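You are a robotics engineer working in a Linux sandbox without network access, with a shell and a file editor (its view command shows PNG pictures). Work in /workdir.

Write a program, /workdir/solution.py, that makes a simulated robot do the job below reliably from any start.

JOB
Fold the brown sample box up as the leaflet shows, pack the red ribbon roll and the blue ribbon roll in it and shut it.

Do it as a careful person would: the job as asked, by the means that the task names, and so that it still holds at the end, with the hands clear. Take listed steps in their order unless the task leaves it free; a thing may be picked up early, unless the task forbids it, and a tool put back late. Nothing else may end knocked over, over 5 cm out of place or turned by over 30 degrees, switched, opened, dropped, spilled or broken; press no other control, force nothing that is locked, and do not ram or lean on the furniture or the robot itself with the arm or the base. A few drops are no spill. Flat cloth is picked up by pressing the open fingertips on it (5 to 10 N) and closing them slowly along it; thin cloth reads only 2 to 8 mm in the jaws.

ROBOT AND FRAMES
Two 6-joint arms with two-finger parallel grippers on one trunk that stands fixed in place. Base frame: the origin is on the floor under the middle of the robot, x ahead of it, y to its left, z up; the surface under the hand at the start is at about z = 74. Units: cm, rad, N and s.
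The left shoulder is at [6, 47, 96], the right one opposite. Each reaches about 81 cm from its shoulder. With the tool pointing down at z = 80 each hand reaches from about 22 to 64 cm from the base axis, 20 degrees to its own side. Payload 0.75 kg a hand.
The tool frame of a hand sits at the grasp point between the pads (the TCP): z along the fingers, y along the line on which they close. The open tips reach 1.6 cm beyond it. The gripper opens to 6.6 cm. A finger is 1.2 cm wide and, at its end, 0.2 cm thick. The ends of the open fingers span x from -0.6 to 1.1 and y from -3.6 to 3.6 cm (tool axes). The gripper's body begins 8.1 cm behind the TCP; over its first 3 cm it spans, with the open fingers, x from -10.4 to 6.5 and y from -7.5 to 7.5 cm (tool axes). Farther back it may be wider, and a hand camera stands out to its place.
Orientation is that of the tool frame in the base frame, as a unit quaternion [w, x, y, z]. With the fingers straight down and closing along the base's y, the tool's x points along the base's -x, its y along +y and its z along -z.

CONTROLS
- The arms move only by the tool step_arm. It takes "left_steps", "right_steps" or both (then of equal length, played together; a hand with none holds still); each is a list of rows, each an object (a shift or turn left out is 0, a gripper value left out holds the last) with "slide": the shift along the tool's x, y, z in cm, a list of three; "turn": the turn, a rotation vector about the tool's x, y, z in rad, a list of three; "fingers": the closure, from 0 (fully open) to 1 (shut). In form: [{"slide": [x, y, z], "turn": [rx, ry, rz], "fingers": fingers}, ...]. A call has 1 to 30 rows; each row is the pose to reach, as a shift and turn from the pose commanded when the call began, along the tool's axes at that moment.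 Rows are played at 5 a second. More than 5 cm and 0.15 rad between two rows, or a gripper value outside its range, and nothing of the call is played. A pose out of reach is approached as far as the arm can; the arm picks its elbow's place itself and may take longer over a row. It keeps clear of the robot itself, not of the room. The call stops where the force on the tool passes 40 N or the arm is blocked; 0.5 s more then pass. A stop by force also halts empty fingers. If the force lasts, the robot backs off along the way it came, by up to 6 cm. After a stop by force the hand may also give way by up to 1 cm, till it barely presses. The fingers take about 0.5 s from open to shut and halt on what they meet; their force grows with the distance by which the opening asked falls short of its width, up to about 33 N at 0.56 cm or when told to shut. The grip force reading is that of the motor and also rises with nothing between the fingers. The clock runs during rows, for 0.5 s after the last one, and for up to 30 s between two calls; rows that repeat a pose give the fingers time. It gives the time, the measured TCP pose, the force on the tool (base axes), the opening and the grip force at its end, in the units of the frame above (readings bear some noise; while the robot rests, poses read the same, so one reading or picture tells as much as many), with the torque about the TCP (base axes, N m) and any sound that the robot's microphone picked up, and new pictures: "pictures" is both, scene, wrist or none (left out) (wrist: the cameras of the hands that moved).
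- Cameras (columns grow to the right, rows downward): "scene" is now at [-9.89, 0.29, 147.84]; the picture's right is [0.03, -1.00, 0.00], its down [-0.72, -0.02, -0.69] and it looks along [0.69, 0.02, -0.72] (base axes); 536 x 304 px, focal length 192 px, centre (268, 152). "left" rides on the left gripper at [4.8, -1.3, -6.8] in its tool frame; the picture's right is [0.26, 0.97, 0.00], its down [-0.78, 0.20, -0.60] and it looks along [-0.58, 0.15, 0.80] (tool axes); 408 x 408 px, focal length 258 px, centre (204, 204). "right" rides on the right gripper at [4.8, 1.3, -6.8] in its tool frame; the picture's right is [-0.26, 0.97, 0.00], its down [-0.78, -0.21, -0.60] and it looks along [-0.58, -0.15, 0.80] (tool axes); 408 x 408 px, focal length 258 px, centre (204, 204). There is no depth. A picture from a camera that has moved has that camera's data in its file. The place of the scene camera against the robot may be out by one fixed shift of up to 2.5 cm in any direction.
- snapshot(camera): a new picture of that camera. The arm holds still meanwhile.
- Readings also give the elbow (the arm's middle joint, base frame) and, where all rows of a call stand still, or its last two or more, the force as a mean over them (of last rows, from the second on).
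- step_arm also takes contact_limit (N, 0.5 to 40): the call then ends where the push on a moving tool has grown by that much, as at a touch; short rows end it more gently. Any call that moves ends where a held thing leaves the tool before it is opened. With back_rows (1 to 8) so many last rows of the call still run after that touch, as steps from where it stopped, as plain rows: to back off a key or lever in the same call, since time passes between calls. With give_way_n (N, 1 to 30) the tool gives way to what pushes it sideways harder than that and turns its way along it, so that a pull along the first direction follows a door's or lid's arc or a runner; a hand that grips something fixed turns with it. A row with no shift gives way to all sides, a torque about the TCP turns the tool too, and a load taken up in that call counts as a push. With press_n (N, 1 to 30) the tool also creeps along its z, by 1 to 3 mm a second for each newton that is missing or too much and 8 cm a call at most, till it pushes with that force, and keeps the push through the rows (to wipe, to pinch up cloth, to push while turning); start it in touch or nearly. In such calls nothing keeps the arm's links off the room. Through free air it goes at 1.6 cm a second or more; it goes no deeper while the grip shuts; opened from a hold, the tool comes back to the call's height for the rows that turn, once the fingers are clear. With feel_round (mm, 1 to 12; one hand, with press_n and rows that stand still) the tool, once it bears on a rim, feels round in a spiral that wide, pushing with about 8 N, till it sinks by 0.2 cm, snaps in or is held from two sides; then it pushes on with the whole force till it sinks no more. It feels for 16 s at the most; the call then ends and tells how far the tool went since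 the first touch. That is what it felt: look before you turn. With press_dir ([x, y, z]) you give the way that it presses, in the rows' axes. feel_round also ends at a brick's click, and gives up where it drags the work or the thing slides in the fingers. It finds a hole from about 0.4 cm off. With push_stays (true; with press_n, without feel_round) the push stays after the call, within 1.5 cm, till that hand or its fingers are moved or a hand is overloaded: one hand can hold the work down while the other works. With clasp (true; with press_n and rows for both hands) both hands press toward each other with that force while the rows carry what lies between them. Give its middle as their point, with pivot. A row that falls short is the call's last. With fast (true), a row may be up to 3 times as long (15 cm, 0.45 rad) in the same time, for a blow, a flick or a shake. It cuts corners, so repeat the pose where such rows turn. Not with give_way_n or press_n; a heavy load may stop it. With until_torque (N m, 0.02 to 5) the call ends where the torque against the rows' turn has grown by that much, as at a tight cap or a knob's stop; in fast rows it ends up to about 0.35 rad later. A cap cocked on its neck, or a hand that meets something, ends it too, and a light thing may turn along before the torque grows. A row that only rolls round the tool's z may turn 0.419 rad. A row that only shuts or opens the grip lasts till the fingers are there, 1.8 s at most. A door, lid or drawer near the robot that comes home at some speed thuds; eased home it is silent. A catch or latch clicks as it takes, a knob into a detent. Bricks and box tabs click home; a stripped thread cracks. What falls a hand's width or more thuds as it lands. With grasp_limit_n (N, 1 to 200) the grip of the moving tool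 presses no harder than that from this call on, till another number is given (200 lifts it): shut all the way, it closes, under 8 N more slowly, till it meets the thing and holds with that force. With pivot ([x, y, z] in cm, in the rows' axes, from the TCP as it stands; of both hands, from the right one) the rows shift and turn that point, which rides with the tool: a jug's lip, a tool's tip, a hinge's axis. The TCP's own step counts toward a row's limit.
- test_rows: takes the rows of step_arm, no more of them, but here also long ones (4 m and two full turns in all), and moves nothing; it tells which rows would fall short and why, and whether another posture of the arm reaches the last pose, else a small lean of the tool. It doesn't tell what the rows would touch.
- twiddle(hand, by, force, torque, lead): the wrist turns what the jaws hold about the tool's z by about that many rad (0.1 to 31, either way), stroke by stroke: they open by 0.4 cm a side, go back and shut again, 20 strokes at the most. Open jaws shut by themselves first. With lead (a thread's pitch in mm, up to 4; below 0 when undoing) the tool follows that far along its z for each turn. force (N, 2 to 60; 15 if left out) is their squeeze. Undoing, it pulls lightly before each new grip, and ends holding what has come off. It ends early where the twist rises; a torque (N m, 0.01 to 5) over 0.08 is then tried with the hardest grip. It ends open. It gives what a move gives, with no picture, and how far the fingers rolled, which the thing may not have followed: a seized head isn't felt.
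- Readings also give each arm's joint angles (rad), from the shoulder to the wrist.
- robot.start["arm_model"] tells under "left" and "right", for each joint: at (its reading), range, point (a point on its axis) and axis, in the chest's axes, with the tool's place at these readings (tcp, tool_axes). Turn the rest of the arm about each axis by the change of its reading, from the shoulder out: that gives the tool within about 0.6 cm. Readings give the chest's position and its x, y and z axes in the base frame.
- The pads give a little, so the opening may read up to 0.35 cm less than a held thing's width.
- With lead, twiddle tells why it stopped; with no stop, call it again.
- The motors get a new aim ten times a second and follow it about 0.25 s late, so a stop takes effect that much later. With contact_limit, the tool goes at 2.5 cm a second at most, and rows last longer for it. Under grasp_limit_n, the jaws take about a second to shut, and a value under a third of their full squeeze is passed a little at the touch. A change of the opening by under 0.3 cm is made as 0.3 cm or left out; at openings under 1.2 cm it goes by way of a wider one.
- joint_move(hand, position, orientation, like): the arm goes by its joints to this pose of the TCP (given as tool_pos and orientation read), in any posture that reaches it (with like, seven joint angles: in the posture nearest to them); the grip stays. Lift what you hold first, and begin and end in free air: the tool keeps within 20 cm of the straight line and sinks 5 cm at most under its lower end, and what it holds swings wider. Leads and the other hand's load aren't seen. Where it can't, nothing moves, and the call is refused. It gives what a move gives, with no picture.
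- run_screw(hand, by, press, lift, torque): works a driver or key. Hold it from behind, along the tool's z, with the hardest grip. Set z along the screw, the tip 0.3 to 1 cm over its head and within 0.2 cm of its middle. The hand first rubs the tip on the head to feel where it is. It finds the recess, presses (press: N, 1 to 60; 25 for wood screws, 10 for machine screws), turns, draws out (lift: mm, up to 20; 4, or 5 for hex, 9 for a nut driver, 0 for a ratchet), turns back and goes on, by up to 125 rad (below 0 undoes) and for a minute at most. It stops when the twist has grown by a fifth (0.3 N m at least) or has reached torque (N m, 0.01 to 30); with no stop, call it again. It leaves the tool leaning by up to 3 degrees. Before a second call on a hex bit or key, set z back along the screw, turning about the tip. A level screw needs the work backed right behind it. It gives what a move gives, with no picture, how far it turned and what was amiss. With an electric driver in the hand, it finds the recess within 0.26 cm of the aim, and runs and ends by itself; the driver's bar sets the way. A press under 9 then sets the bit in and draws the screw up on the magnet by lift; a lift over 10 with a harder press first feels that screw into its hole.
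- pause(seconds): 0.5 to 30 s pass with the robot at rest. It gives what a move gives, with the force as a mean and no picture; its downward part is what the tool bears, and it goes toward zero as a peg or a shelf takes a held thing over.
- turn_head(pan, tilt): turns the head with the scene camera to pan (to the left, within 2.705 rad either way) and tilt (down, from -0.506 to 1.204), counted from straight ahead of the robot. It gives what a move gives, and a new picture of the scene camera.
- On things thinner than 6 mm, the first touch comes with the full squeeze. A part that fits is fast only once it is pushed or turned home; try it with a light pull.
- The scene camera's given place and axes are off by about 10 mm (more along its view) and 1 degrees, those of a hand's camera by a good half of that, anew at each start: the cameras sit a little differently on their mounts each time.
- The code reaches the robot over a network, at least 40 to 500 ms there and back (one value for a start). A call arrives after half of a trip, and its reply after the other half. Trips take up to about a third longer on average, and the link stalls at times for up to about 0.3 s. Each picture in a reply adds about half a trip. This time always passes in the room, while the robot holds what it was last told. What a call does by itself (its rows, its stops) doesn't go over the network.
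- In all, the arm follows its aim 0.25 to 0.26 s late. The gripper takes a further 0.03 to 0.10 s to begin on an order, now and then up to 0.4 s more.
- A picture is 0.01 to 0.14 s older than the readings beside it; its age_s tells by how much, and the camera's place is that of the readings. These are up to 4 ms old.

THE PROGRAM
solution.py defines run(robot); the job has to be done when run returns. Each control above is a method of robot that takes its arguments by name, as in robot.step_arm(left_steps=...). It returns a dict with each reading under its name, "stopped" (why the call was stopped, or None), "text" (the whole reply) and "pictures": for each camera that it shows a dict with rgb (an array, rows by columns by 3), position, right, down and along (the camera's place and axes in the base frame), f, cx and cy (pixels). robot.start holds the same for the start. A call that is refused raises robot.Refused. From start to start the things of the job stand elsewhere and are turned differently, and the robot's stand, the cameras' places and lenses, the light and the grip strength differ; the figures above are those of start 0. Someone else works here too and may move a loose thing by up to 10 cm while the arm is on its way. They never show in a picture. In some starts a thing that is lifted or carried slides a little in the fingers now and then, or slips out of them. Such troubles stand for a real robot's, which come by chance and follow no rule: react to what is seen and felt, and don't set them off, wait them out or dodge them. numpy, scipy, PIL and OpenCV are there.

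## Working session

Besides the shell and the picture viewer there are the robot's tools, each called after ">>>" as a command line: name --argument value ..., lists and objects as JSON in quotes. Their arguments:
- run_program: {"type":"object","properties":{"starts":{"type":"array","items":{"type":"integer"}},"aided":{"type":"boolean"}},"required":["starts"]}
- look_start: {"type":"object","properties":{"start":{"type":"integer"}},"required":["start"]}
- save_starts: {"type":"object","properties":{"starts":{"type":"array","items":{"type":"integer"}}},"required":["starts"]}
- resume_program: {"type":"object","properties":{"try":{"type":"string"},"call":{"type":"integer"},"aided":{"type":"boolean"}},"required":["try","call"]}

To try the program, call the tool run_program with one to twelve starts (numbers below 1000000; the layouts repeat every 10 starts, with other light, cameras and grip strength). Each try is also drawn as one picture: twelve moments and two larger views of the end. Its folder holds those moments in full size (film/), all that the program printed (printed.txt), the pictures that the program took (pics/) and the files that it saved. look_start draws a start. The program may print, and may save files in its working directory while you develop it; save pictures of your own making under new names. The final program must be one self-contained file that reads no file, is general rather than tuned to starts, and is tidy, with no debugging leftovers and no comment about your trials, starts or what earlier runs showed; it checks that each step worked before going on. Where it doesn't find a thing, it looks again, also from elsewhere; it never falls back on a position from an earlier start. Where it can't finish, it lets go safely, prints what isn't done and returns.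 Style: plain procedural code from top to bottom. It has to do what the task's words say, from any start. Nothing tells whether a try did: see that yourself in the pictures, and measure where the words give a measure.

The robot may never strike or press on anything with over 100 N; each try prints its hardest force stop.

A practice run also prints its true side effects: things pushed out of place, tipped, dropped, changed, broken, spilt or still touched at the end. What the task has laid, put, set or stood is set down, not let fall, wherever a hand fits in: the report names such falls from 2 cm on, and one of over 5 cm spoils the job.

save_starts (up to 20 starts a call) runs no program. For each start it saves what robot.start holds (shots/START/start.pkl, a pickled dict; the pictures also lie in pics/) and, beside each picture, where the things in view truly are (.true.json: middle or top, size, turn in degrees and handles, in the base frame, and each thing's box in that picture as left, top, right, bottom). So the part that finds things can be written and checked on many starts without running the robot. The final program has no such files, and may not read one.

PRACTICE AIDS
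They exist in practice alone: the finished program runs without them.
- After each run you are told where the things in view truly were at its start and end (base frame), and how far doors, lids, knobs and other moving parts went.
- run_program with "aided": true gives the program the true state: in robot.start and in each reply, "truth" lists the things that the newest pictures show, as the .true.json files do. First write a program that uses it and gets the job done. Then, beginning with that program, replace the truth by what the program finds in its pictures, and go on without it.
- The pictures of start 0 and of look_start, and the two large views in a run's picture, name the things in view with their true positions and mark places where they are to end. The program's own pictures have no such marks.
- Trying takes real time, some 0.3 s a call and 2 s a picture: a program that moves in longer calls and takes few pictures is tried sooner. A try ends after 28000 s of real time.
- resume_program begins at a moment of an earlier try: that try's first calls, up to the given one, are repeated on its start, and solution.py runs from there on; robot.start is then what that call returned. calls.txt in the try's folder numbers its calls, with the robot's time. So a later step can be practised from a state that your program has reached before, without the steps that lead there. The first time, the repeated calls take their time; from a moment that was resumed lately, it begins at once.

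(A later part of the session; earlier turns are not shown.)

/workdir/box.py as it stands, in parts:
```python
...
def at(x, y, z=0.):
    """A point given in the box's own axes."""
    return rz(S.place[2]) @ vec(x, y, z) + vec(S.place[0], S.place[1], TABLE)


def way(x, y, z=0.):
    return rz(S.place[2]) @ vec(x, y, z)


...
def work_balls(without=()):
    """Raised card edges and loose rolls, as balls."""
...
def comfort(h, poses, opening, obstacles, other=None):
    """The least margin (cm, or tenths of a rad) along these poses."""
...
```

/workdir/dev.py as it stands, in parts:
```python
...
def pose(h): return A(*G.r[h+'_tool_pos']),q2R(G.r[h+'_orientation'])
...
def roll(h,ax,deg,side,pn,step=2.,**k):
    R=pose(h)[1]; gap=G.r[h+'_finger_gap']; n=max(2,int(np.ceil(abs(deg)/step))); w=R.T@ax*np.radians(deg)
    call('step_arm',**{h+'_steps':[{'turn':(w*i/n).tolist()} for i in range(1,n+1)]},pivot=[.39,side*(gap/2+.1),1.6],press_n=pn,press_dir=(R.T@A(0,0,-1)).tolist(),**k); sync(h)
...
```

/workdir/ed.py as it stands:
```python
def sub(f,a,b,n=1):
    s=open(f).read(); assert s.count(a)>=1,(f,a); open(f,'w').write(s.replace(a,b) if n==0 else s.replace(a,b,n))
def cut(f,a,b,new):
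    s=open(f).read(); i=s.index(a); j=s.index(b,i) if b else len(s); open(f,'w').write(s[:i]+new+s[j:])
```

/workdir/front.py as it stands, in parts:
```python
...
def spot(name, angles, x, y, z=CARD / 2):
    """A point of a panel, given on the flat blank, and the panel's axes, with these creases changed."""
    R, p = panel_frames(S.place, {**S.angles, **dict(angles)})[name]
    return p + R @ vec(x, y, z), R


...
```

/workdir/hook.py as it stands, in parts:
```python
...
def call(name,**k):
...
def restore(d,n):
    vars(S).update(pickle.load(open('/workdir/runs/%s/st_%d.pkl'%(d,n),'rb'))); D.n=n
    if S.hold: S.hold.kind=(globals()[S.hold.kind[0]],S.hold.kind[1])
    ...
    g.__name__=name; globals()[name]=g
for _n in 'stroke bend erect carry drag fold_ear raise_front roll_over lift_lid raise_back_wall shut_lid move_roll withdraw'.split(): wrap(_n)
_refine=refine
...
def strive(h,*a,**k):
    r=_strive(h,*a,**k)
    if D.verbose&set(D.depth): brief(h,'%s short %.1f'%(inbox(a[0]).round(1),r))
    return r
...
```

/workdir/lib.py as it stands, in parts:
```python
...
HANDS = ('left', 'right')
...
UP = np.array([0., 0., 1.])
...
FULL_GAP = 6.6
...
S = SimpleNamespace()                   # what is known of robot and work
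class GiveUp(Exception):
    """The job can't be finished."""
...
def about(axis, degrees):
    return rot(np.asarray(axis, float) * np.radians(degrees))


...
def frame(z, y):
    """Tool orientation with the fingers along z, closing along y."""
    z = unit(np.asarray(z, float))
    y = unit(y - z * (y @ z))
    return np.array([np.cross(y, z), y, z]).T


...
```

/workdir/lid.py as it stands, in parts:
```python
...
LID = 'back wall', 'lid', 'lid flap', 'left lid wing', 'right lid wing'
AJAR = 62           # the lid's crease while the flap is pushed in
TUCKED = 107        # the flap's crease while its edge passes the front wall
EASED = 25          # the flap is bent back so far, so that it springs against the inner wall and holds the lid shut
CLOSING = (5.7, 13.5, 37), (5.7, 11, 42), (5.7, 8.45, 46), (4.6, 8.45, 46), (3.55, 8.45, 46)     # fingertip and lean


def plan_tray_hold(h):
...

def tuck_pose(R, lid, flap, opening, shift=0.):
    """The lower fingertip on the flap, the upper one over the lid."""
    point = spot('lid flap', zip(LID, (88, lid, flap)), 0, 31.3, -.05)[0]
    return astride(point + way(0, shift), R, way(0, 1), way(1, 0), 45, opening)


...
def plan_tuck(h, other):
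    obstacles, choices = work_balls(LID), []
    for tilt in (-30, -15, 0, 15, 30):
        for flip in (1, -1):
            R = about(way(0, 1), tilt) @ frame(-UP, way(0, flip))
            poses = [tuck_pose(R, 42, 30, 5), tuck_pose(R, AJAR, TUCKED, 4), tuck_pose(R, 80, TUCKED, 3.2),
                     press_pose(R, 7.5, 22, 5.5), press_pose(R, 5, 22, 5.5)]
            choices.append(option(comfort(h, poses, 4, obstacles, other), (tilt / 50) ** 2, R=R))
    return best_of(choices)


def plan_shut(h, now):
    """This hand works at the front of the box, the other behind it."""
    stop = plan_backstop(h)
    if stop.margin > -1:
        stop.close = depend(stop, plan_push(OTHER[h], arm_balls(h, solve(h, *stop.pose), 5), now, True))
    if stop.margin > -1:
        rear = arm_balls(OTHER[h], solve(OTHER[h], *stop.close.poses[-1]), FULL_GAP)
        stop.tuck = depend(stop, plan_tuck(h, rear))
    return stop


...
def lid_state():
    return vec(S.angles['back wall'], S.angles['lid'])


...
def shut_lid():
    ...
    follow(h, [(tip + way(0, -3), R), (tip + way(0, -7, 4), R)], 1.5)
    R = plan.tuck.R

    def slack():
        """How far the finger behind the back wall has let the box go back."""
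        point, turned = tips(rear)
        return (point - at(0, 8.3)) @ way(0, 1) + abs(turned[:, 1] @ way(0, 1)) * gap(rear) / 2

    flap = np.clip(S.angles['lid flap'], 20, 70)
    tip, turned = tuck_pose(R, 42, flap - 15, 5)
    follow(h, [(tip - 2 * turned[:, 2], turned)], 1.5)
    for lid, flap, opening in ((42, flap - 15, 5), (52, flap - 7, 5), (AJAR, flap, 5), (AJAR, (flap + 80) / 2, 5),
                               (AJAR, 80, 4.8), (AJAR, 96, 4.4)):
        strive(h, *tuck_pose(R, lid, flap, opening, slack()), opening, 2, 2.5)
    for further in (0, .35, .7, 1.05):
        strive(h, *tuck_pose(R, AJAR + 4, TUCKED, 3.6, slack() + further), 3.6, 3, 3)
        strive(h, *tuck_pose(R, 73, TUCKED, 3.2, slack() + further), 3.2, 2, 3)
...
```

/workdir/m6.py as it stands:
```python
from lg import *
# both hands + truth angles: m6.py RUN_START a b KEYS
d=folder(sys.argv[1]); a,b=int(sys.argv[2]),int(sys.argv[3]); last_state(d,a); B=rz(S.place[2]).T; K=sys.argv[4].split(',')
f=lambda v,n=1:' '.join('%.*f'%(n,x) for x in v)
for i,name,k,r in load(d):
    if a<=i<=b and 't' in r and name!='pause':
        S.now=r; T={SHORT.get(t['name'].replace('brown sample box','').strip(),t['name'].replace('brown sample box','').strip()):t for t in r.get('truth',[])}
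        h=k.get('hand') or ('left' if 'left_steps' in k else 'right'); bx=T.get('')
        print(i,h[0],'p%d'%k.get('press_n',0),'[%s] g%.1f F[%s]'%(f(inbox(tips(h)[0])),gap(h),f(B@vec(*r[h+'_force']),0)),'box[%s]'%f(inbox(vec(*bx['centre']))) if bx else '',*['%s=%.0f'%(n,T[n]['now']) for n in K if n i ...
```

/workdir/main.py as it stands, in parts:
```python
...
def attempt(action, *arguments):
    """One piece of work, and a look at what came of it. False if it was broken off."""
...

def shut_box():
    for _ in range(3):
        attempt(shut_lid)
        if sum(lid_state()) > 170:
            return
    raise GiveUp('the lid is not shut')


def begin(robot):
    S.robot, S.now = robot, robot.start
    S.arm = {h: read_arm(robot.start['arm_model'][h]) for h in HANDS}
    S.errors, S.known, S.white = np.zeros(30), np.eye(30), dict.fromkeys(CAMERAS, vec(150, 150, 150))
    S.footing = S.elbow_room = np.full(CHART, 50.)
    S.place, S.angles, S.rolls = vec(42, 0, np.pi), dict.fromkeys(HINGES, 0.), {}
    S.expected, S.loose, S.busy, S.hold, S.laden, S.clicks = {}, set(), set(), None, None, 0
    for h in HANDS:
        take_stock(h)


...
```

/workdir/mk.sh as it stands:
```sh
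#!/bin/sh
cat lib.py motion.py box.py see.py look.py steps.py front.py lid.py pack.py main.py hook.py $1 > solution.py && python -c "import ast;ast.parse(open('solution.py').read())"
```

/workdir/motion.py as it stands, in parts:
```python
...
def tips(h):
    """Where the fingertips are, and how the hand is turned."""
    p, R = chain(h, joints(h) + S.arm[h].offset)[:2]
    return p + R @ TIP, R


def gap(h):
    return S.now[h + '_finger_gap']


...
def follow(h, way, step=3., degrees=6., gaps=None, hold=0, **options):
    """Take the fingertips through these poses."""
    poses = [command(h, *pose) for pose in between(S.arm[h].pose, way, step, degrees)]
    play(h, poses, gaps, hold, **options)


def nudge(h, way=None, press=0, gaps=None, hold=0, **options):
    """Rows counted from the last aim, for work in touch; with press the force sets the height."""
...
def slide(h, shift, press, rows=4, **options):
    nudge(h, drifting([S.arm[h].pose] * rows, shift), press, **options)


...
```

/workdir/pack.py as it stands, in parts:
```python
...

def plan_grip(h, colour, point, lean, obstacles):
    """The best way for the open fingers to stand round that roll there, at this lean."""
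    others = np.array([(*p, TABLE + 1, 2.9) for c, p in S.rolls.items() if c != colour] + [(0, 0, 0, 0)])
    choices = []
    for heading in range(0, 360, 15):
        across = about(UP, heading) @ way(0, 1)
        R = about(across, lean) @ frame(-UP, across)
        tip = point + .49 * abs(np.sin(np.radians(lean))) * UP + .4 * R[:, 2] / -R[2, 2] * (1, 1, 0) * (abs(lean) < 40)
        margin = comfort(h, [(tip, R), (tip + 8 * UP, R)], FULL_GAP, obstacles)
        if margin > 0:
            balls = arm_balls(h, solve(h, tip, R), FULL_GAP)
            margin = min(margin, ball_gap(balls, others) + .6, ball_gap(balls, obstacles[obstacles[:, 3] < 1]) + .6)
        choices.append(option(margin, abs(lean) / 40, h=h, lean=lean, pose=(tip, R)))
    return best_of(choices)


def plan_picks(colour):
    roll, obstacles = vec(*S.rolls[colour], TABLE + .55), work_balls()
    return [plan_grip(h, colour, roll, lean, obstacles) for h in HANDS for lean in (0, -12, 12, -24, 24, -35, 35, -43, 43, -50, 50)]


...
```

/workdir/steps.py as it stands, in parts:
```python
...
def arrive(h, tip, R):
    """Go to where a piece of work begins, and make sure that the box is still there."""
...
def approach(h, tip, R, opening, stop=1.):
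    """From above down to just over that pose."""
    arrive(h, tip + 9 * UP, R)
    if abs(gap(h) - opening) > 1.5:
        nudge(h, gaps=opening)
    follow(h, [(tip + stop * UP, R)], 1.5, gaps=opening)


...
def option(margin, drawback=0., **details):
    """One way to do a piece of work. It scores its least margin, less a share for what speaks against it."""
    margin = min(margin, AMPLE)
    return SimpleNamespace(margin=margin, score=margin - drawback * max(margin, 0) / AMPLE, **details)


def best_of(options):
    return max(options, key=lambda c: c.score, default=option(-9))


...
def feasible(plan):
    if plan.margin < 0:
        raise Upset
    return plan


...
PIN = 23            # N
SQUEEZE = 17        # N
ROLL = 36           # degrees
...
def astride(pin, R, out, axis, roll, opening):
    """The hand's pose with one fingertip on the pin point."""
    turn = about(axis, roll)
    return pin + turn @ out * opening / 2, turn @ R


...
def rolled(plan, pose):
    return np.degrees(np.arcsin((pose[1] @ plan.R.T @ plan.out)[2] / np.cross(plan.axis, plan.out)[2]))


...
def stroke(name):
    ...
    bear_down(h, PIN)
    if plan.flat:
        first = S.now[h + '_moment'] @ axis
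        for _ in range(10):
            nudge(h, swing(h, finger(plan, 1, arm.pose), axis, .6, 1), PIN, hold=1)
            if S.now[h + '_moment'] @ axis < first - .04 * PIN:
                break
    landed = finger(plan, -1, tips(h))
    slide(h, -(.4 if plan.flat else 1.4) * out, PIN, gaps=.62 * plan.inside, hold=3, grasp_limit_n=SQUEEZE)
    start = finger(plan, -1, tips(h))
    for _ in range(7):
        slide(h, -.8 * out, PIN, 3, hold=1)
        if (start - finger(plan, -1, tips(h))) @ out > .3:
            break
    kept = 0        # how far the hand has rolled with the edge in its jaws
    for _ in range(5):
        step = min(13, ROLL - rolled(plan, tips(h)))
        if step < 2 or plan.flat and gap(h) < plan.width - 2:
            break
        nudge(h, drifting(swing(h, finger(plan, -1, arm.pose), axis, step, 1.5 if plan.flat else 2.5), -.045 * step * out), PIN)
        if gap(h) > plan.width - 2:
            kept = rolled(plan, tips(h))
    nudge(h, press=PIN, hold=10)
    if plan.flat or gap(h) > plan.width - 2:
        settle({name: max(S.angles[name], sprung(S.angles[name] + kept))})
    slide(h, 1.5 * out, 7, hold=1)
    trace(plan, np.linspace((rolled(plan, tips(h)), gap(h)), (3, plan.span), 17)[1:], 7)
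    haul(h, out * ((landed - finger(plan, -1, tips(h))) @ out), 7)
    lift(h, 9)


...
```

```bash
cd /workdir && cat ed.py && cat > /tmp/p.py <<'E'
import sys; sys.path.insert(0,'/workdir')
from ed import *
cut('lid.py','def tuck_pose','def plan_shut','''def tuck_pose(R, lid, flap, shift=0.):
    """Pose and opening with one fingertip on the flap and the other on the lid."""
    state = list(zip(LID, (88, lid, flap)))
    lower, upper = spot('lid flap', state, 0, 31.1, -.05)[0], spot('lid', state, 0, 26.1, -.05)[0]
    opening = np.linalg.norm(upper - lower)
    pitch = max(np.degrees(np.arcsin((upper - lower)[2] / opening)), 8)
    return *astride(lower + way(0, shift), R, way(0, 1), way(1, 0), pitch, opening), opening


def press_pose(R, height, pitch, opening, shift=0.):
    """Pose and opening with the rear fingertip on the lid."""
    return *astride(at(0, shift - 4.4, height), R, way(0, -1), way(1, 0), pitch, opening), opening


def plan_tuck(h, other):
    obstacles, choices = work_balls(LID), []
    for tilt in (-30, -15, 0, 15, 30):
        for flip in (1, -1):
            R = about(way(0, 1), tilt) @ frame(-UP, way(0, flip))
            poses = [tuck_pose(R, 42, 25), tuck_pose(R, AJAR, 50), tuck_pose(R, 80, TUCKED), press_pose(R, *PRESSING[-1])]
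            choices.append(option(comfort(h, [pose[:2] for pose in poses], 4, obstacles, other), (tilt / 50) ** 2, R=R))
    return best_of(choices)


''')
sub('lid.py',"TUCKED = 107 ","TUCKED = 104 ")
sub('lid.py',"     # fingertip and lean\n","     # fingertip and lean\nPRESSING = (7.6, 34, 3.2), (7.4, 18, 3.6), (7.2, 2, 4.2), (6.2, -6, 4.2), (5, -6, 4.2)          # height, pitch, opening\n")
s=open('lid.py').read(); i=s.index("    flap = np.clip(S.angles['lid flap'], 20, 70)")
s=s[:i]+'''    def tuck(lid, flap, further=0.):
        """How far the hand ends above its aim."""
        tip, turned, opening = tuck_pose(R, lid, flap, slack() + further)
        strive(h, tip, turned, opening, 3, 3)
        if gap(h) > opening + .7:       # the flap's edge has slipped in between the jaws
            raise Upset
        return (tips(h)[0] - tip)[2]

    tip, turned, opening = tuck_pose(R, 42, 25)
    follow(h, [(tip + 2 * UP, turned)], 1.5, gaps=opening)
    for state in ((42, 25), (52, 35), (AJAR - 2, 50), (AJAR, 65), (AJAR, 80), (AJAR, 93)):
        tuck(*state)
    for further in (0, .35, .7, 1.05):
        if [tuck(lid, TUCKED, further) for lid in (AJAR + 4, 73, 79)][-1] < .6:
            break
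    else:
        raise Upset
    press_home(h, R, PRESSING, slack())
    tip, turned = tips(rear)
    follow(rear, [(tip + way(0, 2, 3), turned), (tip + way(0, 6, 9), turned)], 1)
    S.busy = set()
    leave_lid(h)


def press_home(h, R, steps, shift=0.):
    for step in steps:
        tip, turned, opening = press_pose(R, *step, shift)
        strive(h, tip, turned, opening, 2, 2)
    if tips(h)[0][2] > tip[2] + .5:
        raise Upset


def leave_lid(h):
    """Let go, and give the lid time to spring open if it will."""
    tip, R = tips(h)
    follow(h, [(tip + 3 * UP, R), (tip + way(0, -3, 9), R)], 1)
    call('pause', seconds=8)


def press_lid():
    """For a lid that has its flap inside but stands a little open."""
    plan = feasible(best_of([plan_tuck(h, None) for h in HANDS]))
    approach(plan.h, *press_pose(plan.R, *PRESSING[-1]), stop=5)
    S.expected = {'back wall': 88, 'lid': 93}
    press_home(plan.h, plan.R, PRESSING[-2:])
    leave_lid(plan.h)
'''
s=s.replace("(tilt / 50) ** 2, R=R))","(tilt / 50) ** 2, h=h, R=R))")
open('lid.py','w').write(s)
cut('main.py','def shut_box','def begin','''def shut_box():
    for _ in range(4):
        if attempt(press_lid if sum(lid_state()) > 160 else shut_lid) and sum(lid_state()) > 168:
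            return
    raise GiveUp('the lid is not shut')


''')
# hover pose from which the hand's camera sees the roll
sub('pack.py',"""        margin = comfort(h, [(tip, R), (tip + 8 * UP, R)], FULL_GAP, obstacles)
""","""        margin = comfort(h, [(tip, R), (tip + 8 * UP, R)] + [(vantage(tip, R), R)] * picking, FULL_GAP, obstacles)
""")
sub('pack.py',"def plan_grip(h, colour, point, lean, obstacles):",'''def vantage(tip, R):
    """A place over that grip from which the hand's camera shows the whole roll."""
    return tip + 9 * UP + R[:, 0] * max(-9 * R[2, 0] - 1.3, 0)


def plan_grip(h, colour, point, lean, obstacles, picking=False):''')
sub('pack.py',"plan_grip(h, colour, roll, lean, obstacles) for h in HANDS for lean in (0, -12, 12, -24, 24, -35, 35, -43, 43, -50, 50)]","plan_grip(h, colour, roll, lean, obstacles, True)\n            for h in HANDS for lean in (0, -12, 12, -24, 24, -35, 35, -43, 43, -50, 50)]")
sub('pack.py',"""    arrive(h, tip + 9 * UP, R)
    nudge(h, gaps=FULL_GAP, hold=2)
""","""    arrive(h, tip + 9 * UP, R)
    follow(h, [(vantage(tip, R), R)], 1.5, gaps=FULL_GAP, hold=2)
""")
# inner wall stroke
sub('steps.py',"""    slide(h, -(.4 if plan.flat else 1.4) * out, PIN, gaps=.62 * plan.inside, hold=3, grasp_limit_n=SQUEEZE)
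""","""    slight = name == 'inner wall' and not plan.flat     # raised far, it would be in the way of the ears
    closure = plan.width - .9 if slight else .62 * plan.inside
    gripping = max(plan.width - 2, closure + .3)        # a narrower opening means that the edge has slipped
    slide(h, -(.4 if plan.flat or slight else 1.4) * out, PIN, gaps=closure, hold=3, grasp_limit_n=SQUEEZE)
""")
sub('steps.py',"""    kept = 0        # how far the hand has rolled with the edge in its jaws
""","""    kept = ROLL * slight        # how far the edge has been raised
""")
sub('steps.py',"if step < 2 or plan.flat and gap(h) < plan.width - 2:","if step < 2 or (plan.flat or slight) and gap(h) < gripping:")
sub('steps.py',"""        if gap(h) > plan.width - 2:
            kept = rolled(plan, tips(h))
""","""        if gap(h) > gripping:
            kept = max(kept, rolled(plan, tips(h)))
""")
sub('steps.py',"    if plan.flat or gap(h) > plan.width - 2:","    if plan.flat or slight or gap(h) > gripping:")
sub('hook.py',"shut_lid move_roll","shut_lid press_lid move_roll")
E
python /tmp/p.py && cat mock.py && for s in 15 16 18 19; do python m6.py 74_$s 340 470 WT,IW | awk '$3=="p23" && $NF ~ /IW/' | awk '{print $1,$7,$(NF-1),$NF}' | tr '\n' ';' | cut -c1-1200; echo; done
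```

```text
def sub(f,a,b,n=1):
    s=open(f).read(); assert s.count(a)>=1,(f,a); open(f,'w').write(s.replace(a,b) if n==0 else s.replace(a,b,n))
def cut(f,a,b,new):
    s=open(f).read(); i=s.index(a); j=s.index(b,i) if b else len(s); open(f,'w').write(s[:i]+new+s[j:])
from v6 import *
import v6,v1,off
G=off.__dict__
class Refused(Exception): pass
class Mock:
    Refused=Refused
    def __init__(s,st): s.start=st; s.now={k:v for k,v in st.items() if k!='pictures'}; s.sent={h:chain(h,np.delete(st[h+'_joint angles'],2))[:2] for h in HANDS}; s.worst=9
    def rep(s,dt): s.now=dict(s.now,t=s.now['t']+dt,stopped=None,text=''); return s.now
    def put(s,h,p,R):
        q=solve(h,p+R@TIP,R)
        if q is None or ease(h,q)<-.1: log('BAD POSE',D.depth,h,q); 
        if q is not None: s.now=dict(s.now); s.now[h+'_joint angles']=np.insert(q+SAG*weight_torque(h,q),2,0).tolist()
        s.sent[h]=p,R
    def joint_move(s,hand,position,orientation,like):
        s.put(hand,vec(*position),Rotation.from_quat(np.roll(orientation,-1)).as_matrix()); return s.rep(3)
    def step_arm(s,**k):
        for h in HANDS:
            rows=k.get(h+'_steps')
            if rows:
                P=[(np.zeros(3),np.zeros(3))]+[(vec(*r['slide']),vec(*r['turn'])) for r in rows]
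                for a,b in zip(P,P[1:]):
                    if np.linalg.norm(a[0]-b[0])>5 or np.linalg.norm(rotvec(rot(a[1]).T@rot(b[1])))>.15: log('BIG ROW',D.depth,[x.name for x in traceback.extract_stack()][-7:-3])
                p,R=s.sent[h]; s.put(h,p+R@P[-1][0],R@rot(P[-1][1])); g=6.6*(1-rows[-1]['fingers'])
                s.now[h+'_finger_gap']=max(g,5.45) if 'move_roll' in D.depth else max(g,4) if 'stroke' in D.depth and S.angles[CUR[0]]<25 else g
                n=len(rows)
        return s.rep(.5+.2*n)
    def snapshot(s,camera): return {}
    def pause(s,seconds): return s.rep(seconds)
def fake_look():
    for h in HANDS:
        if h not in S.busy: G['park'](h)
    S.angles.update(S.expected); S.expected={}
CUR=['x']; _st=G['stroke']
def st_(n): CUR[0]=n; _st(n)
G['stroke']=st_
_mv=G['move_roll']
def mv(c,t):
    G['find_roll']=lambda v,c:(S.rolls[c],1); _mv(c,t); S.rolls[c]=t.put[0][:2]
for s in map(int,sys.argv[1:]):
    v,st=survey_start(s); keep=dict(vars(S)); r=Mock(st); D.n=0; D.file=open('/tmp/mock%d.txt'%s,'w'); begin(r)
    for k in ('place','rolls','footing','elbow_room'): setattr(S,k,keep[k])
    G.update(look=fake_look,box_moved=lambda:False,picture=lambda c:None,move_roll=mv); t=time.time()
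    try:
        for step in STEPS[1:]: step(); log('==',step.__name__,S.place.round(1))
        print(s,'ok t%.0f calls %d cpu %.0f'%(S.now['t'],D.n,time.time()-t))
    except GiveUp as e: print(s,'GIVE UP',e)
349 g6.6 WT=-0 IW=-0;350 g6.6 WT=-0 IW=-0;351 g6.6 WT=-0 IW=-0;352 g6.6 WT=-0 IW=-0;353 g6.6 WT=-0 IW=-0;354 g6.6 WT=-0 IW=-0;355 g6.6 WT=0 IW=-0;356 g6.1 WT=1 IW=-0;357 g6.1 WT=1 IW=-0;358 g6.1 WT=1 IW=-0;359 g6.1 WT=1 IW=-0;360 g6.0 WT=8 IW=8;361 g5.2 WT=11 IW=20;362 g4.8 WT=5 IW=37;363 g4.8 WT=4 IW=38;380 g6.5 WT=1 IW=15;381 g5.8 WT=1 IW=16;382 g5.8 WT=1 IW=16;383 g5.8 WT=0 IW=16;384 g5.7 WT=2 IW=31;385 g4.6 WT=5 IW=41;386 g4.2 WT=1 IW=52;387 g4.2 WT=1 IW=52;419 g0.0 WT=-0 IW=26;420 g0.0 WT=-0 IW=26;

343 g6.6 WT=-0 IW=-0;344 g3.2 WT=-0 IW=-0;345 g1.5 WT=-0 IW=-0;346 g1.4 WT=-0 IW=-0;347 g1.4 WT=-0 IW=-0;348 g1.3 WT=-0 IW=-0;349 g1.3 WT=-0 IW=-0;350 g1.3 WT=-0 IW=-0;365 g5.6 WT=-0 IW=-0;366 g1.7 WT=-0 IW=-0;367 g1.5 WT=-0 IW=-0;368 g1.5 WT=-0 IW=-0;369 g1.4 WT=-0 IW=-0;370 g1.4 WT=-0 IW=-0;371 g1.4 WT=-0 IW=-0;372 g1.4 WT=-0 IW=-0;373 g1.3 WT=-0 IW=-0;374 g1.1 WT=-0 IW=-0;375 g1.0 WT=-0 IW=-0;376 g1.0 WT=-0 IW=-0;394 g2.5 WT=-0 IW=-0;422 g6.5 WT=-0 IW=-0;423 g6.4 WT=-0 IW=-0;424 g6.4 WT=0 IW=-0;425 g6.6 WT=1 IW=-0;426 g5.6 WT=2 IW=0;427 g5.6 WT=2 IW=1;428 g5.6 WT=3 IW=2;429 g5.6 WT=3 IW=2;430 g5.5 WT=10 IW=11;431 g4.9 WT=8 IW=26;432 g4.8 WT=5 IW=38;433 g4.8 WT=3 IW=40;450 g6.6 WT=1 IW=17;451 g4.8 WT=0 IW=19;452 g4.4 WT=-0 IW=21;453 g4.4 WT=-1 IW=22;454 g4.4 WT=-1 IW=22;455 g4.3 WT=0 IW=35;456 g4.3 WT=1 IW=47;457 g4.3 WT=1 IW=51;458 g4.3 WT=1 IW=51;

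364 g2.0 WT=-0 IW=0;365 g2.0 WT=-0 IW=0;380 g6.5 WT=-0 IW=0;381 g6.5 WT=-0 IW=0;382 g6.5 WT=-0 IW=0;383 g6.5 WT=-0 IW=0;384 g6.5 WT=-0 IW=0;385 g6.5 WT=0 IW=0;386 g6.0 WT=1 IW=0;387 g6.0 WT=1 IW=0;388 g6.0 WT=2 IW=0;389 g6.0 WT=2 IW=0;390 g6.0 WT=2 IW=0;391 g5.9 WT=9 IW=10;392 g5.3 WT=13 IW=22;393 g4.4 WT=2 IW=37;394 g4.4 WT=1 IW=39;411 g6.6 WT=1 IW=17;412 g5.6 WT=1 IW=18;413 g5.6 WT=1 IW=19;414 g5.6 WT=1 IW=19;415 g5.6 WT=1 IW=19;416 g5.3 WT=3 IW=34;417 g4.4 WT=4 IW=45;418 g4.2 WT=1 IW=53;419 g4.2 WT=1 IW=53;451 g0.0 WT=-1 IW=26;452 g0.0 WT=-1 IW=26;

340 g6.6 WT=-0 IW=-0;341 g6.6 WT=-0 IW=-0;342 g6.6 WT=-0 IW=-0;343 g6.6 WT=-0 IW=-0;344 g6.6 WT=-0 IW=-0;345 g6.6 WT=0 IW=-0;346 g6.6 WT=1 IW=-0;347 g6.2 WT=1 IW=-0;348 g6.1 WT=1 IW=-0;349 g6.1 WT=1 IW=0;350 g5.1 WT=8 IW=9;351 g4.4 WT=2 IW=27;352 g4.4 WT=2 IW=39;353 g4.4 WT=1 IW=40;368 g6.5 WT=1 IW=14;369 g5.0 WT=0 IW=16;370 g4.6 WT=-0 IW=16;371 g4.6 WT=-1 IW=17;372 g4.3 WT=0 IW=33;373 g4.2 WT=1 IW=47;374 g4.2 WT=1 IW=56;375 g4.2 WT=1 IW=56;407 g0.0 WT=-1 IW=28;408 g0.0 WT=-1 IW=28;
```

```bash
cd /workdir && grep -n "slight" steps.py && grep -n "vantage" pack.py && sed -i 's/closure = plan.width - .9 if slight/closure = plan.width - 1.75 if slight/' steps.py && grep -n "closure =" steps.py && echo "D.verbose=set()" > x1.py && ./mk.sh x1.py && nproc && (for s in 0 1 3 6 7 8; do timeout 560 python mock.py $s & done; wait) 2>&1 | tail -30; grep -h "BAD\|BIG\|score\|UPSET" /tmp/mock{0,1,3,6,7,8}.txt | cut -c1-150 | head -40
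```

```text
290:    slight = name == 'inner wall' and not plan.flat     # raised far, it would be in the way of the ears
291:    closure = plan.width - .9 if slight else .62 * plan.inside
293:    slide(h, -(.4 if plan.flat or slight else 1.4) * out, PIN, gaps=closure, hold=3, grasp_limit_n=SQUEEZE)
299:    kept = ROLL * slight        # how far the edge has been raised
302:        if step < 2 or (plan.flat or slight) and gap(h) < gripping:
308:    if plan.flat or slight or gap(h) > gripping:
12:def vantage(tip, R):
25:        margin = comfort(h, [(tip, R), (tip + 8 * UP, R)] + [(vantage(tip, R), R)] * picking, FULL_GAP, obstacles)
52:    follow(h, [(vantage(tip, R), R)], 1.5, gaps=FULL_GAP, hold=2)
291:    closure = plan.width - 1.75 if slight else .62 * plan.inside
2
1 ok t1274 calls 709 cpu 28
3 ok t1237 calls 690 cpu 28
7 ok t1273 calls 707 cpu 34
8 ok t1250 calls 696 cpu 35
6 ok t1308 calls 738 cpu 43
0 ok t1356 calls 757 cpu 45
194   score 0.1 margin 0.1 left
220   score 0.1 margin 0.1 left
409 UPSET in roll_over ['g:2140', 'roll_over:1606']
373 UPSET in roll_over ['g:2140', 'roll_over:1606']
354 UPSET in roll_over ['g:2140', 'roll_over:1606']
165   score 0.1 margin 0.1 right
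191   score 0.1 margin 0.1 right
391 UPSET in roll_over ['g:2140', 'roll_over:1606']
371 UPSET in roll_over ['g:2140', 'roll_over:1606']
360 UPSET in roll_over ['g:2140', 'roll_over:1606']
```

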